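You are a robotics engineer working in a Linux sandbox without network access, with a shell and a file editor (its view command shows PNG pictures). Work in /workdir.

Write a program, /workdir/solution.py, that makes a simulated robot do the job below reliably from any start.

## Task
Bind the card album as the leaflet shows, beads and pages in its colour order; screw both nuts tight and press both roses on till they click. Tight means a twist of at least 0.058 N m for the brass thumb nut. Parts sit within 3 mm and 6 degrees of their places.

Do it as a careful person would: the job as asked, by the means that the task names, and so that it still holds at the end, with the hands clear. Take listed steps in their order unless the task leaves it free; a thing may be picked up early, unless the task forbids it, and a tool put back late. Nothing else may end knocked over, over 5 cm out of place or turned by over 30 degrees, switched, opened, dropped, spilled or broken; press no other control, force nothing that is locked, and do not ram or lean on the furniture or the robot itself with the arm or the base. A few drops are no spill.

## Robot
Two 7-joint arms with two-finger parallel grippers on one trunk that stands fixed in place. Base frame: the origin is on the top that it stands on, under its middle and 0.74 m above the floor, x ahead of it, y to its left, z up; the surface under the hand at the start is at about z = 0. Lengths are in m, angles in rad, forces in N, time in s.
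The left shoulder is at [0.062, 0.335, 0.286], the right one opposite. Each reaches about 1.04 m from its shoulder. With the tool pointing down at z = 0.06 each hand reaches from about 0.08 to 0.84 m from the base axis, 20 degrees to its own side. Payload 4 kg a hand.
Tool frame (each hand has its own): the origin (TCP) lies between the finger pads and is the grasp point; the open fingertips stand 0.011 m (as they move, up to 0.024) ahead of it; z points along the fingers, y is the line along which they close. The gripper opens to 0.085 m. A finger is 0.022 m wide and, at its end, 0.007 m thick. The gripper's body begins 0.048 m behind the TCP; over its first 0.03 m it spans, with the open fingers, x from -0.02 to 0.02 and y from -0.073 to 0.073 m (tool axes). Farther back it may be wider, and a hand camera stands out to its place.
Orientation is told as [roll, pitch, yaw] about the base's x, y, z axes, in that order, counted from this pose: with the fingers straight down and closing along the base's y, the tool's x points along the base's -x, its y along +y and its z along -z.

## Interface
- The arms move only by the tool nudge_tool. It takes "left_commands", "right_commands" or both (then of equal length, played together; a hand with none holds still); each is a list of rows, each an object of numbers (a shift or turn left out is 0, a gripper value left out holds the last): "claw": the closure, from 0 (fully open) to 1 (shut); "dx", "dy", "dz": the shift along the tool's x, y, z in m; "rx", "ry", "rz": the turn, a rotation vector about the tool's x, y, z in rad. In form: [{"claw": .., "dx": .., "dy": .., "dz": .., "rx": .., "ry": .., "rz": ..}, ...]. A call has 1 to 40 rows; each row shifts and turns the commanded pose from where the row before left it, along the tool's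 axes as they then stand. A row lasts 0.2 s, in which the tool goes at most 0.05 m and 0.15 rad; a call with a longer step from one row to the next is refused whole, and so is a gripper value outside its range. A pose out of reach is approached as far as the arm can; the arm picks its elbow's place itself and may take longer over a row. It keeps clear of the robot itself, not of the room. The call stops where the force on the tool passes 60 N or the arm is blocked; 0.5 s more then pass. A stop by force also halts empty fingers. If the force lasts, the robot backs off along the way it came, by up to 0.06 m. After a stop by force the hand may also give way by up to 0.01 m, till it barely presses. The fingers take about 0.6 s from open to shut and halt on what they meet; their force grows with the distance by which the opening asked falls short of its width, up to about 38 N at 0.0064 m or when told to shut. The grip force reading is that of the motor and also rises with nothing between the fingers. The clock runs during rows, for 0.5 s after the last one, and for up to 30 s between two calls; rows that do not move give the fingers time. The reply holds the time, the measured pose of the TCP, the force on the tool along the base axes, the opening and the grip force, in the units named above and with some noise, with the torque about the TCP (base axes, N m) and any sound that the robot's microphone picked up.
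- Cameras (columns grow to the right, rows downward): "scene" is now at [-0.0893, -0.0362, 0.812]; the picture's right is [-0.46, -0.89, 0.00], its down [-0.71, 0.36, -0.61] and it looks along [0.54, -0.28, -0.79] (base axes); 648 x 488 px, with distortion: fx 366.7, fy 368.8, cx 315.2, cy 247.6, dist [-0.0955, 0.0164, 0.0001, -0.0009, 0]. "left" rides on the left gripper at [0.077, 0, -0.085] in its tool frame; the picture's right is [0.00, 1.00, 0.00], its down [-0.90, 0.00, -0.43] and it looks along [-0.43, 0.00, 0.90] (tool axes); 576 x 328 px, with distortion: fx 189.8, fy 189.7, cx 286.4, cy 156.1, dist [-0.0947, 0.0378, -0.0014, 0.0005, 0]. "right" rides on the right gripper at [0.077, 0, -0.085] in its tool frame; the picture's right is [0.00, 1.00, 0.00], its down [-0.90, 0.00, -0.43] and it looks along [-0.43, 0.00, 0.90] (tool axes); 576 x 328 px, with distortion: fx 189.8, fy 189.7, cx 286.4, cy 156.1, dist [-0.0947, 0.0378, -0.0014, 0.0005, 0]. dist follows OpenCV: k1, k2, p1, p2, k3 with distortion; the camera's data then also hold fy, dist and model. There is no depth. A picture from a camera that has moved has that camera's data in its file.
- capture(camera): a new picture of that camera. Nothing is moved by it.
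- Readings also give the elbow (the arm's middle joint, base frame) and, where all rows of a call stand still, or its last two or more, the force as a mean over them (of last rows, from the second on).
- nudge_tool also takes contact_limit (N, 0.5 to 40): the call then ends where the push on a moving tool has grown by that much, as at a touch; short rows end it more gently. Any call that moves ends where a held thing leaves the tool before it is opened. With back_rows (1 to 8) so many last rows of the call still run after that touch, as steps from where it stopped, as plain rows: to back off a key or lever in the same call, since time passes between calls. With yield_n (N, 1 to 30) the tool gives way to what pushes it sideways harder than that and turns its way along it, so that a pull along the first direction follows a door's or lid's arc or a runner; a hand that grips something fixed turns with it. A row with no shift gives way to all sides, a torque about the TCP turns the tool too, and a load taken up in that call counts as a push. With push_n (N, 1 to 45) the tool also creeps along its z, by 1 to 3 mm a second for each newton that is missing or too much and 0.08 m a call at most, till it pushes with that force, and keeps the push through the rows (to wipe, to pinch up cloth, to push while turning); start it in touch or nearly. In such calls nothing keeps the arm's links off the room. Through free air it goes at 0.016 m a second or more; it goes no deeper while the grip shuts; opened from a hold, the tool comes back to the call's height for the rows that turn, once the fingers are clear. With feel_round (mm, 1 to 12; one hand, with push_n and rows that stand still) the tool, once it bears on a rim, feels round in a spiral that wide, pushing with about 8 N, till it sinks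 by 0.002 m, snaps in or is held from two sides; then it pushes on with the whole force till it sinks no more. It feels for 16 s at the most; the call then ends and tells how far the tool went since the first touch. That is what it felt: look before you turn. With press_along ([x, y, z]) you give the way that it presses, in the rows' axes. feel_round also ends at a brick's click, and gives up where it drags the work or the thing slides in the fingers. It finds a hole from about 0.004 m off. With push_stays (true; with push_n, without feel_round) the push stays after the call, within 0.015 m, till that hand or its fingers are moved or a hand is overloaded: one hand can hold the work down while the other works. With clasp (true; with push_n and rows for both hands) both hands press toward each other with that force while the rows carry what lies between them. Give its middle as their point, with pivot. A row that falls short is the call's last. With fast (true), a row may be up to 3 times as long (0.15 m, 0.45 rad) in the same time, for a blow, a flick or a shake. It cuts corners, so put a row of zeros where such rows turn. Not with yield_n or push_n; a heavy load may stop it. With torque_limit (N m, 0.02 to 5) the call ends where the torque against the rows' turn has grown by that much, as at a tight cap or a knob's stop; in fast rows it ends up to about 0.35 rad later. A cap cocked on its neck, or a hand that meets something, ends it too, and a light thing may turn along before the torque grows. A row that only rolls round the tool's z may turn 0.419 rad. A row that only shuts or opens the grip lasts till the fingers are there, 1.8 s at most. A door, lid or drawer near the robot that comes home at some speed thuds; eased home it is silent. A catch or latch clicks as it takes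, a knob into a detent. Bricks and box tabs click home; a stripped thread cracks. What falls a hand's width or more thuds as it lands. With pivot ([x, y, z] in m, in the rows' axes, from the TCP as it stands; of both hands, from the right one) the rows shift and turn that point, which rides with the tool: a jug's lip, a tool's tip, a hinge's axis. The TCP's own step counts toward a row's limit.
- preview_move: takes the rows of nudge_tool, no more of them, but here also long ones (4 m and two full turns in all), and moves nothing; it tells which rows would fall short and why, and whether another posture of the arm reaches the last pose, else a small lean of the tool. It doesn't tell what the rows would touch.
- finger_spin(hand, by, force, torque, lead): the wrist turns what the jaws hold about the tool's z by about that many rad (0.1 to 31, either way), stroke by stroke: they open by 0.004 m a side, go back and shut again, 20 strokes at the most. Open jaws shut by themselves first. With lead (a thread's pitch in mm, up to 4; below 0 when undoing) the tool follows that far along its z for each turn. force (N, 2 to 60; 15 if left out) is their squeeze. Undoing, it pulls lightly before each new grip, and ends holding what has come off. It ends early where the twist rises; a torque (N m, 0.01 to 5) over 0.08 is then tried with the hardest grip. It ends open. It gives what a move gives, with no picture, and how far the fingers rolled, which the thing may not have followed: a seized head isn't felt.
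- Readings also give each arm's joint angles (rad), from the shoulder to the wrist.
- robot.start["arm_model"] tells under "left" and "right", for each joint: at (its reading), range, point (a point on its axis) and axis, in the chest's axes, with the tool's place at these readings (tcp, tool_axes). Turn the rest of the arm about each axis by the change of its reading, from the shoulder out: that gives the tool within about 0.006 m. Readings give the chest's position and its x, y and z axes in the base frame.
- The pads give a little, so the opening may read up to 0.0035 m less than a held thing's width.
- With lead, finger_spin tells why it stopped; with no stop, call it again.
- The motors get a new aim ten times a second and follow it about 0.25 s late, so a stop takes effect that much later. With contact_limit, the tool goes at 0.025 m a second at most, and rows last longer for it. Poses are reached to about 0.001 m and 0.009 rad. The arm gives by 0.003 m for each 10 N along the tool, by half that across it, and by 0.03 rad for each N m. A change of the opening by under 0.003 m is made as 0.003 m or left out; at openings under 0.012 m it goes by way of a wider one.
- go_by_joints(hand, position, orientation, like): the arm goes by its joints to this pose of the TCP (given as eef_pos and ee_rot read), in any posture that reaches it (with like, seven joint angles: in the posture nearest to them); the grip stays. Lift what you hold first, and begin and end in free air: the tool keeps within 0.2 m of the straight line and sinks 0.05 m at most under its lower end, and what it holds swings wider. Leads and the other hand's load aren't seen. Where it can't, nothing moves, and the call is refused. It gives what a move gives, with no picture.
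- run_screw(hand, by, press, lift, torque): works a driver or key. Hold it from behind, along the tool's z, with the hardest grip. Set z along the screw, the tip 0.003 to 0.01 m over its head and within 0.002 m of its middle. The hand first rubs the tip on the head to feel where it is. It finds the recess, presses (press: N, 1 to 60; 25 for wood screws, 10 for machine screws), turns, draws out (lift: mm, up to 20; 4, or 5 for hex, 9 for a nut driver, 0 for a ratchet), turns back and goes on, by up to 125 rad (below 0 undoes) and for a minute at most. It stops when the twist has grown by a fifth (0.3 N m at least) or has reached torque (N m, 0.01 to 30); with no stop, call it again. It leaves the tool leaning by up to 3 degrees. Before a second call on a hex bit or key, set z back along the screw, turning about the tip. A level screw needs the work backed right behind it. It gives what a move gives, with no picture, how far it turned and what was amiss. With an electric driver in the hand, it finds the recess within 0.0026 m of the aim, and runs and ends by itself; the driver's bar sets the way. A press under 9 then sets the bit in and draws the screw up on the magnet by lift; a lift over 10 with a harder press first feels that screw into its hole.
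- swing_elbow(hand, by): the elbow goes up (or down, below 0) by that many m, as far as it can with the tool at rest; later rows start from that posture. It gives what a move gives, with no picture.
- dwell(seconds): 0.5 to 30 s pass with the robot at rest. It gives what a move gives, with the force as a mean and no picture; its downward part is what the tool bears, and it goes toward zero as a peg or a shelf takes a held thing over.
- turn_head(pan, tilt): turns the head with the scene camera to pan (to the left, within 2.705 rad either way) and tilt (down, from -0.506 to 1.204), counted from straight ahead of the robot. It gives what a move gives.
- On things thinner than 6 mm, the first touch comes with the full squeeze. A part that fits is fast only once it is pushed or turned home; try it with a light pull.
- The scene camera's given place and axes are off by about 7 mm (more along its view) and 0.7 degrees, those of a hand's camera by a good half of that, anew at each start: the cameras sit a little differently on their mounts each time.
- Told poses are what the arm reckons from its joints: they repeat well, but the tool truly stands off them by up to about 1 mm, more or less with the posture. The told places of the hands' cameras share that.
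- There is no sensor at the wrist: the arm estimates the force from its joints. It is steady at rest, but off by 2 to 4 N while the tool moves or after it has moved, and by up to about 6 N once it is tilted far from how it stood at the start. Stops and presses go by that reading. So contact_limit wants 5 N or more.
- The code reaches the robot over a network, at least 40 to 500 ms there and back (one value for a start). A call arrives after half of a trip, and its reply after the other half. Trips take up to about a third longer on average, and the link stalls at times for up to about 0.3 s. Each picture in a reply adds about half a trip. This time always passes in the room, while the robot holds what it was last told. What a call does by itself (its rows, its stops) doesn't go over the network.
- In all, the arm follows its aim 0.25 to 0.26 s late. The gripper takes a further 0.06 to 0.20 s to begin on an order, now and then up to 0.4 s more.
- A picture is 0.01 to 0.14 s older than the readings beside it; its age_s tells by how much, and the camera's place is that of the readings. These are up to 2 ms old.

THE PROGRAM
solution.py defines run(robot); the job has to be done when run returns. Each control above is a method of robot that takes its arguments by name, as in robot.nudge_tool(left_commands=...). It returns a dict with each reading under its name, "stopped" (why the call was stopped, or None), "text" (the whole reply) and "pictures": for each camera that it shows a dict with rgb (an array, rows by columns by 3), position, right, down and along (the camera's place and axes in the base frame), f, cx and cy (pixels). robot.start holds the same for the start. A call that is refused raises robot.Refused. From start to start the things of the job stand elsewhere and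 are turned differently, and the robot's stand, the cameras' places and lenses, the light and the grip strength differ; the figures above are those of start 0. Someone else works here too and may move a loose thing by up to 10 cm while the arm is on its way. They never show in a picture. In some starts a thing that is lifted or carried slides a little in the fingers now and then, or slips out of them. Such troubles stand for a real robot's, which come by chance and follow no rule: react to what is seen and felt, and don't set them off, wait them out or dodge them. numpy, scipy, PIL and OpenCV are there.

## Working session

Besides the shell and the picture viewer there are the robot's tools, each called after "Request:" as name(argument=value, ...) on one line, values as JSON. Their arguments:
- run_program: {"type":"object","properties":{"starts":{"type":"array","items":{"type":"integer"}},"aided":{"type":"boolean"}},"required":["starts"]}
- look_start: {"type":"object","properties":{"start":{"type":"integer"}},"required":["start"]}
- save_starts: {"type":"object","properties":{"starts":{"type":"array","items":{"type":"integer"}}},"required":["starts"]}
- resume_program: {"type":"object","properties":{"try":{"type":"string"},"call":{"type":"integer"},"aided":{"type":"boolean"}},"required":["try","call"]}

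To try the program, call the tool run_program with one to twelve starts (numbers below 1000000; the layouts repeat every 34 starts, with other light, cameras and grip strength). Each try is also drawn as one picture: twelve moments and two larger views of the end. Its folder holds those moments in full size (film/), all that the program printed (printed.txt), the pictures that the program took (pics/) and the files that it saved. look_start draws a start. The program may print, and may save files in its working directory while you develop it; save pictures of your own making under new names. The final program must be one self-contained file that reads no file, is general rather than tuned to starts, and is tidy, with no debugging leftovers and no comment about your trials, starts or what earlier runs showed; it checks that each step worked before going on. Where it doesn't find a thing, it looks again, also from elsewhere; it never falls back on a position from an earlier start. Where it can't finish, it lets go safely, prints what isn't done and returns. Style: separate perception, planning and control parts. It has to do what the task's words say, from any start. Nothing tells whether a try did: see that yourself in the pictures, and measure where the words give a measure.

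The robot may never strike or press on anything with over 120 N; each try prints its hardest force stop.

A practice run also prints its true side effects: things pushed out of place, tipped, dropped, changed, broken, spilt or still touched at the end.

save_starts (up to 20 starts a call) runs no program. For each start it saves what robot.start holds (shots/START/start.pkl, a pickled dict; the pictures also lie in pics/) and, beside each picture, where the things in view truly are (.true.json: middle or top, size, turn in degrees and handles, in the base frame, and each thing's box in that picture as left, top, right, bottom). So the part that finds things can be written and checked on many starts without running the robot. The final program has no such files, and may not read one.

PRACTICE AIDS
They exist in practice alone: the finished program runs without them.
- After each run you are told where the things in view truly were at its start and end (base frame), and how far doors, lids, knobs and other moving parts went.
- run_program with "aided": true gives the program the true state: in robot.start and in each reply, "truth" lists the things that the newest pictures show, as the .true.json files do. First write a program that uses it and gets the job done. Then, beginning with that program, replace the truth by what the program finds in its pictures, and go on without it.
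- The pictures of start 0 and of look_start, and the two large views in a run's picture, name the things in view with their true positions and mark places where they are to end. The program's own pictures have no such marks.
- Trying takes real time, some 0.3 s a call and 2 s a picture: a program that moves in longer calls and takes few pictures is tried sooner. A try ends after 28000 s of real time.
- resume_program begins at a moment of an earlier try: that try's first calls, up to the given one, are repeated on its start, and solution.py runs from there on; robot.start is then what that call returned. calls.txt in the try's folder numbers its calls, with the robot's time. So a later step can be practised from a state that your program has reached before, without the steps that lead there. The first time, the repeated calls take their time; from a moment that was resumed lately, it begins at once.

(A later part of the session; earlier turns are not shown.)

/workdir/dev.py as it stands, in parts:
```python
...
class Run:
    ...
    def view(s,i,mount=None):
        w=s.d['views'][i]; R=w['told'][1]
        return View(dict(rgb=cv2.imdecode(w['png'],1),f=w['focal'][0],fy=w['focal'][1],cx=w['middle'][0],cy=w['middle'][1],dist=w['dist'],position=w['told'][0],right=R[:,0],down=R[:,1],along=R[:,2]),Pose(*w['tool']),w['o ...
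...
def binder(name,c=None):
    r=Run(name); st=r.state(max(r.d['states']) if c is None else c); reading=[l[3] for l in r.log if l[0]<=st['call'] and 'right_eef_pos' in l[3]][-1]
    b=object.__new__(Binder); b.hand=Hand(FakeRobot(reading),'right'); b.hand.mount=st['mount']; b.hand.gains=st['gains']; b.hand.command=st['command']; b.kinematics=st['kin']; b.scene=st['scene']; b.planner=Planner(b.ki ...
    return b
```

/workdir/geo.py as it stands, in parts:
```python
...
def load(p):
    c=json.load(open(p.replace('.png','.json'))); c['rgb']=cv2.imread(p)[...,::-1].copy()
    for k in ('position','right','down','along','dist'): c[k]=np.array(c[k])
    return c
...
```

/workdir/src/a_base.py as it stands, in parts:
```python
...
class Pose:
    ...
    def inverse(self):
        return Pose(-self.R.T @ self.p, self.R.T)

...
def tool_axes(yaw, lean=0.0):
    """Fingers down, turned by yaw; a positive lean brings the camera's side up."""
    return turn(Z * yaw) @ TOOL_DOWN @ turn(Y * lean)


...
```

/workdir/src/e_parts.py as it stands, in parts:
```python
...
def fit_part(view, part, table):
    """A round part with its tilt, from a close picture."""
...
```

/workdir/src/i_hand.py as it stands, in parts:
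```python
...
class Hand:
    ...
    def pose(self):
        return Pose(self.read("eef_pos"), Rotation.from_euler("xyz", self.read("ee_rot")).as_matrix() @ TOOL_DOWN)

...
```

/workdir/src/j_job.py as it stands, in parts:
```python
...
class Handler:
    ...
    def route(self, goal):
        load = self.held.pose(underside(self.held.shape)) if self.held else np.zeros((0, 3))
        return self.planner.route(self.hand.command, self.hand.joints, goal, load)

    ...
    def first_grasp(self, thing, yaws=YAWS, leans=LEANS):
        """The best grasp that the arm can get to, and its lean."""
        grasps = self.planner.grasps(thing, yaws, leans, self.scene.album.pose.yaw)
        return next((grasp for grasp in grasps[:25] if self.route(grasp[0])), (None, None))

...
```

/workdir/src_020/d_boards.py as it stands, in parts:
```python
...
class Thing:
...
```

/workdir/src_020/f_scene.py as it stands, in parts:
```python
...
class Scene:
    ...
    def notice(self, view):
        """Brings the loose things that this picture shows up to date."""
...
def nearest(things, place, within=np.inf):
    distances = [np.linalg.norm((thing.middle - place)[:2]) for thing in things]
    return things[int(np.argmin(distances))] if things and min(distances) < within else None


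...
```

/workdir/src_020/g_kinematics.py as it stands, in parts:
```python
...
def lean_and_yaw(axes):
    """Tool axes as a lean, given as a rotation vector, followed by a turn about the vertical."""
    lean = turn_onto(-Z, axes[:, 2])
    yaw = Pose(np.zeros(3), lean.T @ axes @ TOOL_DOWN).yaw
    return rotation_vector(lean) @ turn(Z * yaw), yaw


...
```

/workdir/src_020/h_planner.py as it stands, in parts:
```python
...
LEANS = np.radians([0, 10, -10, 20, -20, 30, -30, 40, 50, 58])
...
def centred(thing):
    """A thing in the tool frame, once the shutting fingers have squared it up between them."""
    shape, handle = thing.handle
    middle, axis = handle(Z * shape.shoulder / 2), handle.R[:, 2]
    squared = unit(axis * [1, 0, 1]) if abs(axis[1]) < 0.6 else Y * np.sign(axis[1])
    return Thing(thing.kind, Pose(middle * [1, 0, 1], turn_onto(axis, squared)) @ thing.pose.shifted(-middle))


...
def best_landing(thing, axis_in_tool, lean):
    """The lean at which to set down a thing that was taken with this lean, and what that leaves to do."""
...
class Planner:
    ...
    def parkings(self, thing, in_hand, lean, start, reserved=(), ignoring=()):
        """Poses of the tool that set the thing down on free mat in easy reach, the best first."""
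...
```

View /workdir/o.png

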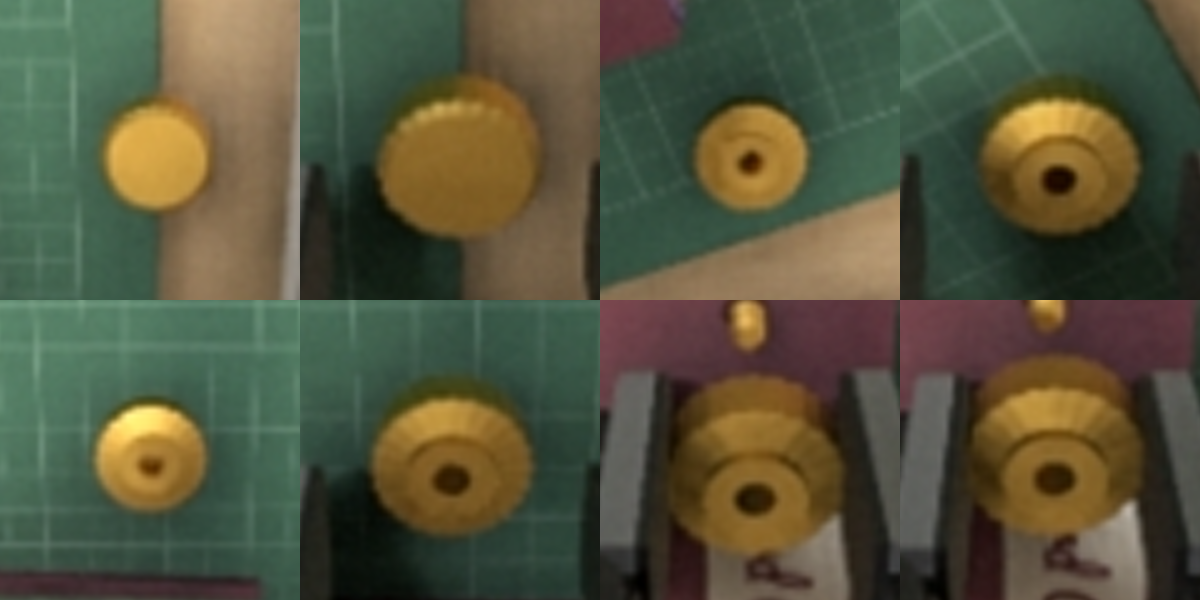

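View /workdir/o1.png

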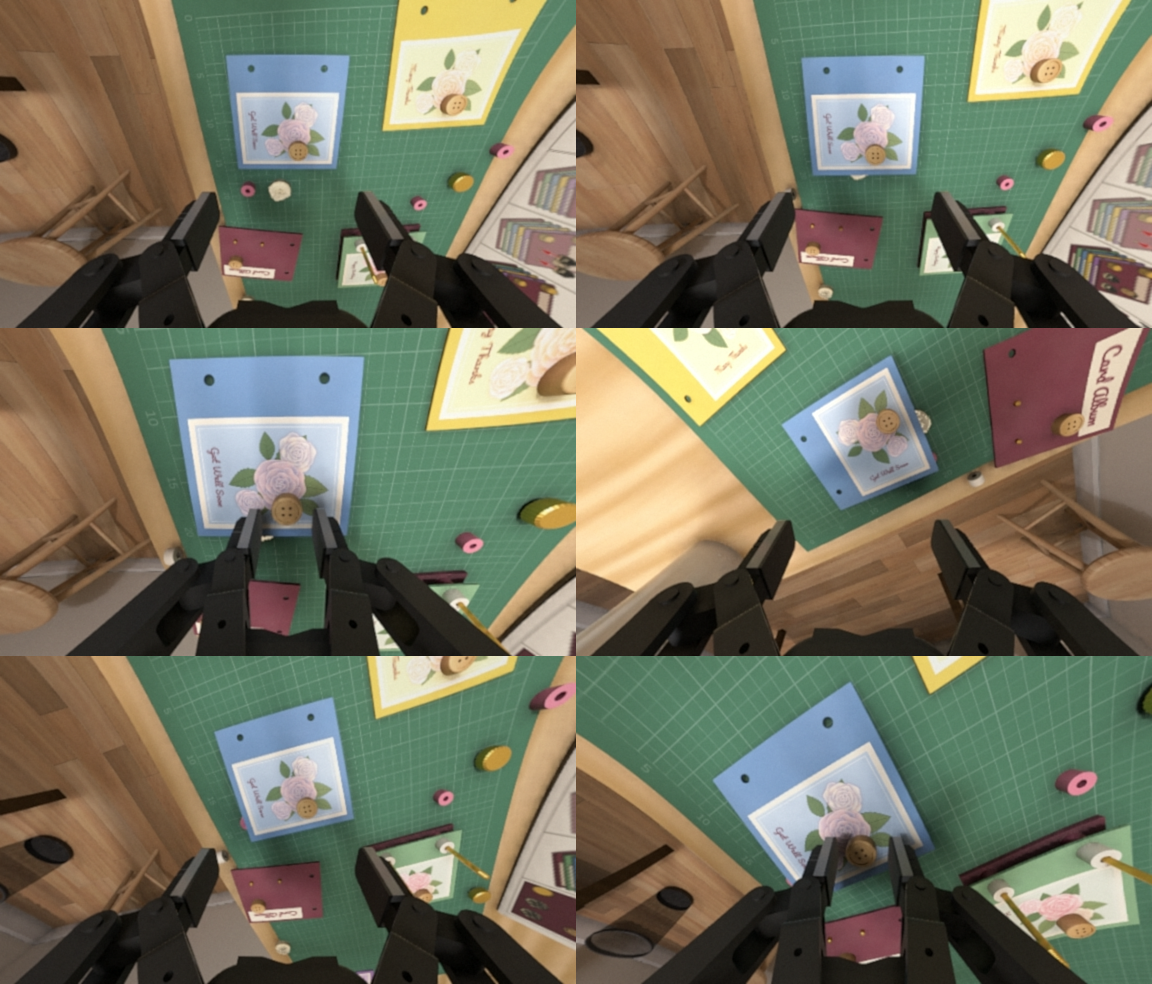

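```bash
cd /workdir && for f in runs/01[49]_*/notes.txt runs/02[02]_*/notes.txt; do grep -E "gripped|lost|left the tool" $f | awk -v f=${f:5:12} '/gripped/{g=$3} /left the tool/{row=$9} /lost/{print f, g, $0, "row", row; row=""}' ; done | cut -c1-120; for f in runs/022_*/notes.txt; do echo -n "${f:5:12} "; for k in search missed caught 'bring near'; do echo -n "$k $(grep -c "$k" $f) "; done; echo; done
```

```text
014_start206 t412 c199 p47 t414 lost blue page [ 0.6661 -0.318   0.1293] row 4
014_start206 t438 c212 p52 t440 lost blue page [ 0.6672 -0.3229  0.1301] row 4
014_start208 t368 c232 p59 t369 lost white bead [ 0.4542 -0.3934  0.1302] row 4
019_start353 t135 c78 p20 t136 lost green page [ 0.6897 -0.1615  0.1293] row 4
019_start358 t282 c148 p38 t284 lost blue page [ 0.2762 -0.2939  0.1296] row 4
019_start358 t580 c315 p82 t584 lost purple page [ 0.7424 -0.2533  0.1299] row 6
019_start358 t854 c456 p119 t856 lost nut [ 0.4495 -0.1022  0.1302] row 1
019_start362 t293 c157 p40 t294 lost blue page [ 0.2372 -0.2608  0.1294] row 3
019_start362 t486 c255 p66 t487 lost yellow page [ 0.3267 -0.0976  0.1305] row 4
019_start367 t519 c346 p86 t520 lost front cover [ 0.6081 -0.3034  0.1302] row 4
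020_start412 t545 c326 p81 t546 lost purple page [ 0.7329 -0.2906  0.1292] row 4
020_start423 t150 c76 p20 t152 lost green page [ 0.7054 -0.1257  0.1303] row 4
020_start430 t180 c80 p21 t182 lost green page [ 0.8593 -0.0925  0.1309] row 4
020_start430 t795 c353 p91 t797 lost purple page [ 0.8735 -0.2661  0.1311] row 4
020_start438 t813 c406 p100 t820 lost nut [ 0.5866 -0.0837  0.131 ] row 25
020_start438 t963 c476 p132 t965 lost nut [ 0.5881 -0.0631  0.13  ] row 4
020_start440 t268 c149 p38 t270 lost blue page [ 0.2333 -0.2777  0.1303] row 4
022_start476 t285 c134 p35 t287 lost blue page [ 0.2755 -0.2915  0.13  ] row 4
022_start480 t254 c167 p42 t255 lost blue page [ 0.36   -0.2706  0.1302] row 4
022_start480 t406 c257 p77 t407 lost blue page [ 0.3721 -0.2702  0.1309] row 4
022_start499 t876 c431 p102 t877 lost nut [ 0.6899 -0.0672  0.1288] row 4
022_start500 t897 c476 p113 t898 lost nut [ 0.5094 -0.0204  0.13  ] row 4
022_start476 search 1 missed 0 caught 0 bring near 8 
022_start477 search 0 missed 0 caught 0 bring near 6 
022_start480 search 5 missed 0 caught 0 bring near 4 
022_start482 search 1 missed 0 caught 3 bring near 7 
022_start483 search 0 missed 0 caught 0 bring near 4 
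022_start484 search 0 missed 0 caught 0 bring near 4 
022_start485 search 0 missed 0 caught 0 bring near 6 
022_start486 search 0 missed 1 caught 0 bring near 5 
022_start492 search 0 missed 0 caught 0 bring near 6 
022_start493 search 0 missed 0 caught 0 bring near 4 
022_start499 search 1 missed 0 caught 0 bring near 5 
022_start500 search 2 missed 0 caught 0 bring near 6 
```

```bash
cd /workdir && cat > t15.py <<'E'
from dev import *
r=Run('022_start483'); print(sorted(r.d['states']))
b=binder('022_start483',220); sc=b.scene
v=r.view(60); sc.notice(v); t=nearest(sc.loose,np.array([.4564,-.3347,0]),.02); t.pose=fit_part(v,t,sc.table).pose; print(t.pose.p,t.pose.R[:,2])
rd=[l[3] for l in r.log if l[0]<=236 and 'right_eef_pos' in l[3]][-1]; b.hand.reading=rd; b.hand.command=b.hand.pose
g,lean=b.first_grasp(t); print(np.degrees(lean),np.degrees(lean_and_yaw(g.R)[1]))
held=centred(Thing(t.kind,g.inverse()@t.pose)); b.held=held; sc.loose.remove(t)
rd=[l[3] for l in r.log if l[0]<=241 and 'right_eef_pos' in l[3]][-1]; b.hand.reading=rd; b.hand.command=b.hand.pose; print(b.hand.joints)
print([(np.degrees(e).round(),round(np.degrees(np.arccos((tool_axes(0,e)@held.pose.R[:,2])[2])))) for e in LEANS])
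L=best_landing(held,held.pose.R[:,2],lean)[0]; print('landing',np.degrees(L))
for e in LEANS:
    t0=time.time(); P=list(b.planner.parkings(held,held.pose,e,b.hand.command)); ok=[i for i,p in enumerate(P[:60:6]) if b.route(p)]
    print(np.degrees(e).round(),len(P),ok,[round(np.degrees(lean_and_yaw(p.R)[1])) for p in P[:200:20]],round(time.time()-t0,1))
E
python t15.py
```

```text
[22, 40, 58, 93, 111, 129, 162, 180, 198, 220, 245]
[ 0.4564 -0.3347  0.0145] [ 0.0125  0.9981 -0.0597]
0.0 90.0
[-0.679  0.688 -1.038  1.915  0.726  0.972 -2.276]
[(np.float64(0.0), 93), (np.float64(10.0), 103), (np.float64(-10.0), 83), (np.float64(20.0), 113), (np.float64(-20.0), 73), (np.float64(30.0), 123), (np.float64(-30.0), 63), (np.float64(40.0), 133), (np.float64(50.0), 143), (np.float64(58.0), 151)]
landing 58.00000000000001
0.0 708 [0, 1, 2, 3, 4, 5, 6, 7, 8, 9] [80, 80, 80, 80, 120, 120, 120, 120, 40, 40] 0.2
10.0 707 [0, 1, 2, 3, 4, 5, 6, 7, 8, 9] [80, 100, 80, 100, 60, 120, 60, 120, 40, 40] 0.2
-10.0 707 [0, 1, 2, 3, 4, 5, 6, 7, 8, 9] [80, 100, 80, 100, 120, 60, 120, 120, 40, 140] 0.3
20.0 712 [0, 1, 2, 3, 5, 6, 7, 8] [80, 80, 80, 100, 60, 120, 60, 120, 40, 140] 0.4
-20.0 702 [0, 1, 2, 3, 4, 5, 6, 7, 8, 9] [80, 100, 100, 80, 60, 120, 120, 120, 140, 140] 0.2
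30.0 703 [0, 1, 2, 3, 4, 6, 8] [80, 80, 100, 80, 60, 120, 60, 120, 140, 40] 0.4
-30.0 556 [0, 1, 2, 3, 4, 5, 6, 7, 8, 9] [80, 100, 100, 80, 60, 120, 120, 120, 140, 140] 0.2
40.0 684 [] [80, 80, 100, 80, 120, 120, 120, 120, 120, 40] 1.3
50.0 625 [] [80, 100, 100, 100, 60, 60, 60, 40, 140, 40] 1.1
58.0 599 [] [80, 80, 80, 60, 120, 60, 120, 40, 140, 20] 1.1
```

```bash
cd /workdir && sed -n 111,190p src/d_boards.py; python - <<'E'
import json,glob
for L in range(34):
    T={}
    for g in glob.glob(f'/workdir/shots/{L}/pics/*.true.json'):
        for t in json.load(open(g))['things']:
            if 'centre' in t and t.get('tilt',0)>3 and ('nut' in t['name'] or 'rose' in t['name']): T[(t['name'],tuple(t['centre']))]=t['tilt']
    if T: print(L,T)
E
cat >> t15.py <<'E'
P=list(b.planner.parkings(held,held.pose,LEANS[-1],b.hand.command)); t0=time.time()
print([(i,round(np.degrees(lean_and_yaw(p.R)[1]))) for i,p in list(enumerate(P))[::8] if b.route(p)],time.time()-t0)
E
python t15.py | tail -n 1
```

```text
def boards_by_margin(view, pose):
    """Which boards have a margin of the colour seen at this pose."""
    points = pose(lattice(np.linspace(-0.058, -0.036, 4), np.linspace(-0.054, 0.054, 16), [PAGE.height]))
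    seen = view.sees(points)
    if seen.sum() < 8:
        return []
    shade = chroma(np.median(view.colours(points)[seen], 0))
    name = min(SHADES, key=lambda name: np.linalg.norm(shade - SHADES[name]))
    return [kind for kind in SHAPES if kind.endswith(name) and np.linalg.norm(shade - SHADES[name]) < 0.25]


def find_boards(view, ground=MAT_TOP):
    """The pages and covers in a picture that lie about level at this height."""
    shifts = lattice(*[np.linspace(-0.009, 0.009, 13)] * 2, [0.0])
    boards = []
    for square in square_candidates(view, ground + PAGE.height):
        guesses = []
        for quarter in range(4):
            pose = square.at_height(ground) @ Pose.level(0, 0, 0, quarter * np.pi / 2)
            for kind in boards_by_margin(view, pose):
                guesses.append((*best_shift(view, SHAPES[kind], pose, shifts), kind))
        guesses.sort(key=lambda guess: -guess[0])
        for score, pose, kind in guesses[:3]:
            if score > max(0.3, 0.7 * guesses[0][0]):
                pose = fit_pose([view], SHAPES[kind], pose, slack(0.005, 0.003, 0.03, 0.05), (3, 2))
                boards.append(Thing(kind, pose, support([view], SHAPES[kind], pose)))
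    return distinct([board for board in boards if board.score > 0.62], 0.07)


def distinct(things, apart):
    """Of things that stand at one place, only the best."""
    kept = []
    for thing in sorted(things, key=lambda thing: -thing.score):
        if all(np.linalg.norm((thing.middle - other.middle)[:2]) > apart for other in kept):
            kept.append(thing)
    return kept


def calibrate(views):
    """Corrects the camera's place in pictures of the mat; returns the correction and the boards."""
    sightings = [(view, board) for view in views for board in find_boards(view)]
    if not sightings:
        return np.zeros(6), []
    seen_from = [view.camera.inverse() @ board.pose for view, board in sightings]
    mount = calibrate_mount(sightings)
    for view in views:
        view.remount(mount)
    boards = distinct([Thing(board.kind, view.camera @ pose, board.score - steepness(view, board.middle))
                       for (view, board), pose in zip(sightings, seen_from)], 0.05)
    for board in boards:
        board.pose = fit_pose([view for view, seen in sightings if nearest(boards, seen.middle) is board], board.shape,
                              Pose.level(*board.pose.p[:2], MAT_TOP, board.pose.yaw),
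                              slack(0.003, 0.0002, 0.002, 0.02), (3, 2, 1.5))
    return mount, boards


def calibrate_mount(sightings):
    """The camera's error of place that makes all sightings (view, board) of each board agree."""
    boards = distinct([board for _, board in sightings], 0.02)
    owners = [int(np.argmin([np.linalg.norm(board.pose.p - other.pose.p) for other in boards]))
              for _, board in sightings]
    spread = np.r_[0.004, 0.004, 0.007, [0.007] * 3, np.tile(slack(0.01, 0.0003, 0.003, 0.03), len(boards))]
    for index, board in enumerate(boards):
        if board.kind.endswith("page"):
            spread[6 * index + 8:6 * index + 11] = 0.001, 0.03, 0.03

    def poses(x):
        for view, _ in sightings:
            view.remount(x[:6])
        level = [Pose.level(*board.pose.p[:2], MAT_TOP, board.pose.yaw) for board in boards]
        placed = [pose.adjusted(step) for pose, step in zip(level, x[6:].reshape(-1, 6))]
        return [placed[owner] for owner in owners]

    matches = [EdgeMatch(view, board.shape, board.pose, 1.5) for view, board in sightings]
    x = np.zeros(len(spread))
    for tolerance in (20.0, 3.0, 0.8):
        for match in matches:
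            match.tolerance = tolerance
        x = solve(lambda x: np.hstack([match.misfit(pose) for match, pose in zip(matches, poses(x))]), spread, x)
    return x[:6]
[(304, 160), (320, -40), (328, 160), (344, -40), (360, -40), (368, -60), (392, -60), (424, -60), (456, 180), (464, -80), (504, -80), (520, -80), (536, -80), (592, -140)] 8.807012557983398
```

```bash
cd /workdir; ls; wc -l src/*; cat build.py
```

```text
ba.py
boards.pkl
build.py
cal.pkl
data.pkl
dev.py
e1.py
ed.py
exp1.py
exp10.py
exp11.py
exp12.py
exp2.py
exp3.py
exp4.py
exp5.py
exp6.py
exp7.py
exp8.py
exp9.py
feat.pkl
fitik.py
footer.py
geo.py
geomeas.py
kin.py
last.sh
lib0.py
lib1.py
lint.py
mkdata.py
mkparts.py
mock.py
o.png
o1.png
parts.pkl
pics
replay.py
runs
shots
solution.py
src
src_020
start0
stats.py
t1.py
t10.py
t11.py
t12.py
t13.py
t14.py
t15.py
t2.py
t3.py
t4.py
t5.py
t6.py
t9.py
v
  109 src/a_base.py
  153 src/b_shapes.py
  155 src/c_view.py
  190 src/d_boards.py
  202 src/e_parts.py
  159 src/f_scene.py
   85 src/g_kinematics.py
  206 src/h_planner.py
  128 src/i_hand.py
  509 src/j_job.py
 1896 total
import glob,sys,pickle,base64,zlib,re
a=sys.argv[1:]
s=''.join(open(f).read() for f in sorted(glob.glob('/workdir/src/[a-z]_*.py')))
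if 'final' in a:
    import ast
    L=s.split('\n'); drop=set()
    for n in ast.walk(ast.parse(s)):
        if isinstance(n,ast.Expr) and L[n.lineno-1].strip().startswith('note('): drop|=set(range(n.lineno-1,n.end_lineno))
    s='\n'.join(l for i,l in enumerate(L) if i not in drop); assert 'note(' not in s
else:
    s+=open('/workdir/footer.py').read()
    for x in a:
        if x.endswith('.py'): s+=open(x).read()
        if ':' in x:
            run,c=x.split(':'); st=pickle.load(open(f'/workdir/runs/{run}/dev.pkl','rb'))['states'][int(c)]
            s+='RESUME = %r\n'%base64.b64encode(zlib.compress(pickle.dumps(st)))
open('/workdir/solution.py','w').write(s); compile(s,'s','exec')
```

```bash
cd /workdir; cat src/a_base.py src/b_shapes.py src/c_view.py
```

```text
"""Binds the card album with the right arm, in the order that its leaflet shows."""

import contextlib
import copy
import functools
import itertools
from dataclasses import dataclass, field

import cv2
import numpy as np
from scipy.ndimage import binary_fill_holes
from scipy.spatial.transform import Rotation

# ======================================================================================
# Geometry
# ======================================================================================

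X, Y, Z = np.eye(3)
TOOL_DOWN = np.diag([-1.0, 1.0, -1.0])


def unit(v):
    return v / np.linalg.norm(v, axis=-1, keepdims=True)


def wrap(angle):
    return (angle + np.pi) % (2 * np.pi) - np.pi


def turn(rotation_vector):
    return cv2.Rodrigues(np.asarray(rotation_vector, float))[0]


def rotation_vector(matrix):
    return Rotation.from_matrix(matrix).as_rotvec()


def turn_onto(a, b):
    """The least rotation that takes the unit vector a to b."""
    axis = np.cross(a, b)
    return turn(axis * np.arctan2(np.linalg.norm(axis), a @ b) / (np.linalg.norm(axis) + 1e-12))


@dataclass(frozen=True)
class Pose:
    """A place p and axes R (as columns)."""

    p: np.ndarray
    R: np.ndarray = field(default_factory=lambda: np.eye(3))

    @staticmethod
    def level(x, y, z, yaw=0.0):
        return Pose(np.array([x, y, z], float), turn(Z * yaw))

    def __call__(self, points):
        return np.asarray(points) @ self.R.T + self.p

    def __matmul__(self, other):
        return Pose(self(other.p), self.R @ other.R)

    def inverse(self):
        return Pose(-self.R.T @ self.p, self.R.T)

    def shifted(self, shift):
        return Pose(self.p + shift, self.R)

    def at_height(self, z):
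        return self.shifted(Z * (z - self.p[2]))

    def adjusted(self, step):
        """Shifted by step[:3] and turned about its own place by step[3:]."""
        return Pose(self.p + step[:3], turn(step[3:]) @ self.R)

    @property
    def yaw(self):
        return np.arctan2(self.R[1, 0], self.R[0, 0])

    @property
    def tilt(self):
        """The angle between its z and the vertical, whichever end is up."""
        return np.arccos(min(1.0, abs(self.R[2, 2])))


def tool_axes(yaw, lean=0.0):
    """Fingers down, turned by yaw; a positive lean brings the camera's side up."""
    return turn(Z * yaw) @ TOOL_DOWN @ turn(Y * lean)


def ring(radius, centre=(0, 0, 0), count=24):
    angles = np.arange(count) * 2 * np.pi / count
    return np.c_[radius * np.cos(angles), radius * np.sin(angles), np.zeros(count)] + centre


def prism(centre, radius, height, count=12):
    return np.vstack([ring(radius, centre, count), ring(radius, centre + height * Z, count)])


def corners_of(x0, x1, y0, y1, z=0.0):
    return np.array([[x0, y0, z], [x1, y0, z], [x1, y1, z], [x0, y1, z]])


def lattice(*axes):
    return np.stack(np.meshgrid(*axes, indexing="ij"), -1).reshape(-1, len(axes))


def outside_rectangle(local, half):
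    """The signed distance of points from a rectangle about the origin."""
    excess = np.abs(local[..., :2]) - half
    return np.linalg.norm(np.maximum(excess, 0), axis=-1) + np.minimum(excess.max(-1), 0)


# ======================================================================================
# The things of the job and the gripper (metres; a thing's origin is its underside's middle)
# ======================================================================================

MAT_TOP = 0.006
BOARD_HALF = np.array([0.0625, 0.06])  # the spine lies at -x
POSTS = np.array([[-0.05, -0.036, 0.0], [-0.05, 0.036, 0.0]])
POST_TOP, POST_RADIUS, POST_TIP_RADIUS, THREAD_LENGTH = 0.077, 0.0025, 0.0016, 0.008
HOLE_RADIUS = 0.0035
BUTTON = np.array([0.0364, 0.012, 0.0])
BUTTON_RADIUS, BUTTON_HEIGHT = 0.011, 0.010
STUDS = np.array([[-0.0044, -0.0354, 0.0], [0.0365, -0.0354, 0.0]])
STUD_RADIUS, STUD_HEIGHT = 0.0023, 0.0067


def circle_edges(radius, centre, count=24):
    """The points of a level circle, and their tangents."""
    return ring(radius, centre, count), np.cross(Z, ring(1.0, count=count))


def rectangle_edges(x0, x1, y0, y1, z, spacing=0.006):
    corners = corners_of(x0, x1, y0, y1, z)
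    sides = [np.linspace(start, end, int(np.linalg.norm(end - start) / spacing) + 2)[1:-1]
             for start, end in zip(corners, np.roll(corners, -1, 0))]
    return joined([(side, np.tile(unit(side[-1] - side[0]), (len(side), 1))) for side in sides])


def facing(edges, eye):
    """How squarely the wall under each edge point faces the eye, as a cosine."""
    points, tangents = edges
    return (unit(eye - points) * np.cross(tangents, Z)).sum(1)


def only(edges, chosen):
    return edges[0][chosen], edges[1][chosen]


def flank_edges(radius, centre, heights, eye):
    """The two straight silhouette lines of an upright cylinder."""
    toward = (eye - centre)[:2]
    distance = np.linalg.norm(toward)
    if distance < 1.5 * radius:
        return np.zeros((0, 3)), np.zeros((0, 3))
    angles = np.arctan2(toward[1], toward[0]) + np.array([-1, 1]) * np.arccos(radius / distance)
    angle, height = lattice(angles, heights).T
    points = np.c_[radius * np.cos(angle), radius * np.sin(angle), height] + centre
    return points, np.tile(Z, (len(points), 1))


def joined(edges):
    return tuple(np.vstack(part) for part in zip(*edges))


@dataclass(frozen=True)
class Board:
    """A page or cover, with a light inlay and a button to hold it by."""

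    height: float
    inlay: tuple
    punched: bool = True

    def edges(self, eye):
        (x, y), top = BOARD_HALF, self.height
        rim = rectangle_edges(-x, x, -y, y, top)
        button = circle_edges(BUTTON_RADIUS, BUTTON + top * Z)
        button[0][facing(button, eye) < 0, 2] += BUTTON_HEIGHT
        holes = [circle_edges(HOLE_RADIUS, centre + top * Z, 12) for centre in POSTS if self.punched]
        return joined([only(rim, facing(rim, eye) < 0.2), rectangle_edges(*self.inlay, top), button, *holes])


@dataclass(frozen=True)
class Round:
    """A bead, nut or rose; its flank runs from its foot to its shoulder."""

    radius: float
    shoulder: float
    height: float
    bore: float = 0.0
    foot: float = 0.0

    def edges(self, eye):
        edges = [flank_edges(self.radius, np.zeros(3), np.linspace(self.foot, self.shoulder, 6)[1:-1], eye)]
        for level, face_seen in ((self.shoulder, eye[2] > self.shoulder), (self.foot, eye[2] < self.foot)):
            rim = circle_edges(self.radius, level * Z, 32)
            edges.append(only(rim, face_seen | (facing(rim, eye) > 0.15)))
            if face_seen and self.bore:
                edges.append(circle_edges(self.bore, level * Z, 16))
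        return joined(edges)


@dataclass(frozen=True)
class Posts:
    """The back cover's posts with their tapered tips; so much of them is bare."""

    bare: float

    def edges(self, eye):
        edges = []
        for place in POSTS:
            shoulder = circle_edges(POST_RADIUS, place + (POST_TOP - 0.002) * Z, 12)
            edges += [circle_edges(POST_TIP_RADIUS, place + POST_TOP * Z, 16),
                      only(shoulder, np.abs(facing(shoulder, eye)) < 0.25),
                      flank_edges(POST_RADIUS, place, POST_TOP - np.linspace(0.003, self.bare, 8), eye)]
        return joined(edges)


@dataclass(frozen=True)
class Stud:
    """The ball head of the stud that stands at this place."""

    foot: np.ndarray

    def edges(self, eye):
        centre = self.foot + (STUD_HEIGHT - STUD_RADIUS) * Z
        outline = Pose(centre, turn_onto(Z, unit(eye - centre)))
        points, tangents = circle_edges(STUD_RADIUS, np.zeros(3))
        return outline(points), tangents @ outline.R.T


PAGE = Board(0.0025, (-0.0271, 0.0554, -0.0533, 0.0533))
BACK_COVER = Board(0.0045, (-0.0292, 0.0576, -0.0545, 0.0545), punched=False)
FRONT_COVER = Board(0.0035, (-0.0292, 0.0576, 0.0288, 0.0554))
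BEAD = Round(0.0085, 0.010, 0.010, 0.003)
NUT = Round(0.0125, 0.012, 0.013, foot=0.0038)
ROSE = Round(0.0135, 0.0085, 0.016)
KNOB = Round(BUTTON_RADIUS, BUTTON_HEIGHT, BUTTON_HEIGHT)
SHAPES = {"back cover": BACK_COVER, "front cover": FRONT_COVER, "nut": NUT, "rose": ROSE,
          "pink bead": BEAD, "white bead": BEAD,
          "green page": PAGE, "blue page": PAGE, "yellow page": PAGE, "purple page": PAGE}


def fingertip(opening):
    """How far the fingertips stand ahead of the TCP."""
    return np.sqrt(0.057**2 - (opening / 2 - 0.006) ** 2) - 0.033


def finger_boxes(opening):
    """The fingers, their links and the palm as boxes in the tool frame: a low and a high corner each."""
    tip, side = fingertip(opening), opening / 2
    finger = [[[-0.011, side, tip - 0.038], [0.011, side + 0.007, tip]],
              [[-0.008, side, tip - 0.05], [0.008, side + 0.013, tip - 0.009]],
              [[-0.016, side, tip - 0.07], [0.016, side + 0.033, tip - 0.043]],
              [[-0.02, 0.007, -0.1], [0.02, side / 4 + 0.062, tip - 0.068]]]
    mirrored = np.sort(np.array(finger) * [1, -1, 1], axis=1)
    return np.concatenate([finger, mirrored, [[[-0.03, -0.04, -0.1], [0.03, 0.04, -0.056]]]])


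CAMERA_IN_TOOL = np.array([0.077, 0.0, -0.085])
WRIST_BOXES = np.array([[[-0.04, -0.045, -0.16], [0.04, 0.045, -0.075]],
                        [[-0.048, -0.048, -0.36], [0.048, 0.048, -0.16]],
                        [[0.03, -0.065, -0.13], [0.1, 0.065, -0.075]]])


# ======================================================================================
# Perception: pictures and edge fits
# ======================================================================================

EDGE_CONTRAST = 10.0  # grey levels a pixel from which an edge counts in full
SHADES = {"mat": (-0.34, -0.22), "wood": (0.18, -0.30), "paper": (0.05, -0.17), "cover": (0.55, 0.09),
          "green page": (-0.20, -0.28), "blue page": (-0.19, 0.19), "yellow page": (0.17, -0.76),
          "purple page": (0.31, 0.33)}


def chroma(rgb):
    """Red and blue against green, which shadows hardly change."""
    logs = np.log(rgb + 6)
    return logs[..., ::2] - logs[..., 1:2]


def colour_gains(views):
    """The factors that take the colour cast out of pictures that show much of the green mat."""
    shades = np.vstack([chroma(view.rgb[(view.clear > 0) & (view.rgb[..., 1] > 35)][::7]) for view in views])
    red, blue = SHADES["mat"] - np.median(shades[(shades[:, 0] < -0.05) & (shades[:, 1] < 0.15)], 0)
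    return np.exp([red, 0.0, blue]).astype(np.float32)


class View:
    """A picture of the hand camera, with the hand as it stood."""

    def __init__(self, picture, tool, opening, mount, gains):
        self.rgb = picture["rgb"].astype(np.float32) * gains
        self.focal = np.array([picture["f"], picture.get("fy", picture["f"])])
        self.middle = np.array([picture["cx"], picture["cy"]])
        self.distortion = np.array(picture.get("dist", np.zeros(5)), float)
        axes = np.column_stack([picture[name] for name in ("right", "down", "along")])
        self.told = Pose(np.array(picture["position"]), axes)
        self.remount(mount)
        self.tool = tool
        smooth = cv2.GaussianBlur(self.rgb, (0, 0), 0.6)
        du, dv = (cv2.Sobel(smooth, cv2.CV_32F, *order, scale=0.125) for order in ((1, 0), (0, 1)))
        self.structure = np.dstack([(du * du).sum(2), (du * dv).sum(2), (dv * dv).sum(2)])
        self.clear = np.ones(self.rgb.shape[:2], np.uint8)
        self.clear = self.without([tool(lattice(*np.linspace(low - 0.001, high + 0.001, 4).T))
                                   for low, high in finger_boxes(opening)]).clear

    def remount(self, mount):
        """Corrects the told place of the camera by a shift and turn in its own axes."""
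        self.camera = self.told @ Pose(mount[:3], turn(mount[3:]))

    def without(self, bodies):
        """This view less the pixels that show these convex bodies, each a set of points."""
        view = copy.copy(self)
        view.clear = self.clear.copy()
        for points in bodies:
            pixels = np.clip(self.project(points), -3000, 3000)
            cv2.fillConvexPoly(view.clear, cv2.convexHull(np.round(pixels).astype(np.int32)), 0)
        return view

    def silhouette(self, bodies):
        """The mask of the pixels that show these convex bodies."""
        return self.clear > self.without(bodies).clear

    def project(self, points):
        local = (points - self.camera.p.astype(points.dtype)) @ self.camera.R.astype(points.dtype)
        x, y = np.moveaxis(local[..., :2] / np.maximum(local[..., 2:], 1e-3), -1, 0)
        k1, k2, p1, p2, k3 = self.distortion.tolist()
        r2 = np.minimum(x * x + y * y, 4.0)
        scale = 1 + r2 * (k1 + r2 * (k2 + r2 * k3)) + 2 * np.clip(p1 * y + p2 * x, -0.05, 0.05)
        return np.stack([x * scale + p2 * r2, y * scale + p1 * r2], -1) * self.focal + self.middle

    def sample(self, image, pixels):
        flat = pixels.reshape(-1, pixels.shape[-2], 2).astype(np.float32)
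        values = cv2.remap(image, flat, None, cv2.INTER_LINEAR)
        return values.reshape(pixels.shape[:-1] + image.shape[2:])

    def sees(self, points):
        return self.sample(self.clear, self.project(points)) > 0

    def colours(self, points):
        return self.sample(self.rgb, self.project(points))

    def outline(self, shape, pose):
        """The edges of a shape that are in view: its own points, their pixels and normals."""
        points, tangents = shape.edges(pose.inverse()(self.camera.p))
        pixels = self.project(pose(points))
        along = unit(self.project(pose(points + 1e-4 * tangents)) - pixels + 1e-9)
        seen = self.sample(self.clear, pixels) > 0
        return points[seen], pixels[seen], along[seen] @ [[0, -1], [1, 0]], seen.mean()

    def edge_support(self, pixels, normals):
        """From 0 to 1, how plainly the picture has an edge across each normal."""
        uu, uv, vv = np.moveaxis(self.sample(self.structure, pixels), -1, 0)
        a, b = np.moveaxis(normals, -1, 0)
        across = np.maximum(uu * a * a + 2 * uv * a * b + vv * b * b, 0)
        strength = np.sqrt(across)
        return strength / np.hypot(strength, EDGE_CONTRAST) * (across / (uu + vv + 1e-3)) ** 2

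    def nearest_edges(self, pixels, normals, reach):
        """The offset of the best edge along each normal, and a weight for it."""
        steps = np.arange(-reach - 1, reach + 1.01, 0.5)
        profile = self.sample(self.rgb, pixels[:, None] + steps[:, None] * normals[:, None])
        slope = np.linalg.norm(profile[:, 2:] - profile[:, :-2], axis=2)
        before, here, after = slope[:, :-2], slope[:, 1:-1], slope[:, 2:]
        steps = steps[2:-2]
        peaks = here * (here >= before) * (here > after)
        best = (np.sqrt(peaks) * np.exp(-0.5 * (steps / reach) ** 2)).argmax(1)
        before, here, after, peak = (a[np.arange(len(best)), best] for a in (before, here, after, peaks))
        refinement = 0.25 * (before - after) / np.minimum(before - 2 * here + after, -1e-3)
        return steps[best] + np.clip(refinement, -0.25, 0.25), peak / np.hypot(peak, 2 * EDGE_CONTRAST)


class EdgeMatch:
    """The edges of a shape at a pose, each paired with the nearest one in a picture."""

    def __init__(self, view, shape, pose, reach):
        self.view, self.tolerance = view, 0.4 * reach
        self.points, pixels, self.normals, _ = view.outline(shape, pose)
        offsets, self.weights = view.nearest_edges(pixels, self.normals, reach) if len(pixels) else ([], [])
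        self.targets = pixels + np.reshape(offsets, (-1, 1)) * self.normals

    def misfit(self, pose):
        """The distances between the pairs, and weights that fade for stray edges."""
        error = ((self.view.project(pose(self.points)) - self.targets) * self.normals).sum(1) / self.tolerance
        return np.array([error, self.weights / (1 + error**2) ** 2])


def solve(residuals, spread, start):
    """Gauss-Newton steps from start, for unknowns expected within their spread of zero."""
    x, nudges = start.copy(), 1e-3 * np.diag(spread)
    for _ in range(4):
        error, weight = residuals(x)
        slopes = np.array([residuals(x + nudge)[0] - error for nudge in nudges]) * 1e3
        step = np.linalg.solve((slopes * weight) @ slopes.T + np.eye(len(x)),
                               (slopes * weight) @ error + x / spread)
        x -= step * spread
    return x


def slack(shift, rise, tilt, spin):
    return np.array([shift, shift, rise, tilt, tilt, spin]) + 1e-6


def fit_pose(views, shape, guess, spread, reaches=(4, 2, 1.5)):
    """The pose near the guess at which the shape's edges lie on those of the pictures."""
    step = np.zeros(6)
    for reach in reaches:
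        matches = [EdgeMatch(view, shape, guess.adjusted(step), reach) for view in views]
        step = solve(lambda x: np.hstack([match.misfit(guess.adjusted(x)) for match in matches]), spread, step)
    return guess.adjusted(step)


def support(views, shape, pose):
    """From 0 to 1, how well the pictures bear out the shape at this pose."""
    outlines = [(view, *view.outline(shape, pose)[1:3]) for view in views]
    values = [view.edge_support(pixels, normals) for view, pixels, normals in outlines if len(pixels)]
    return np.concatenate(values).mean() if values else 0.0
```

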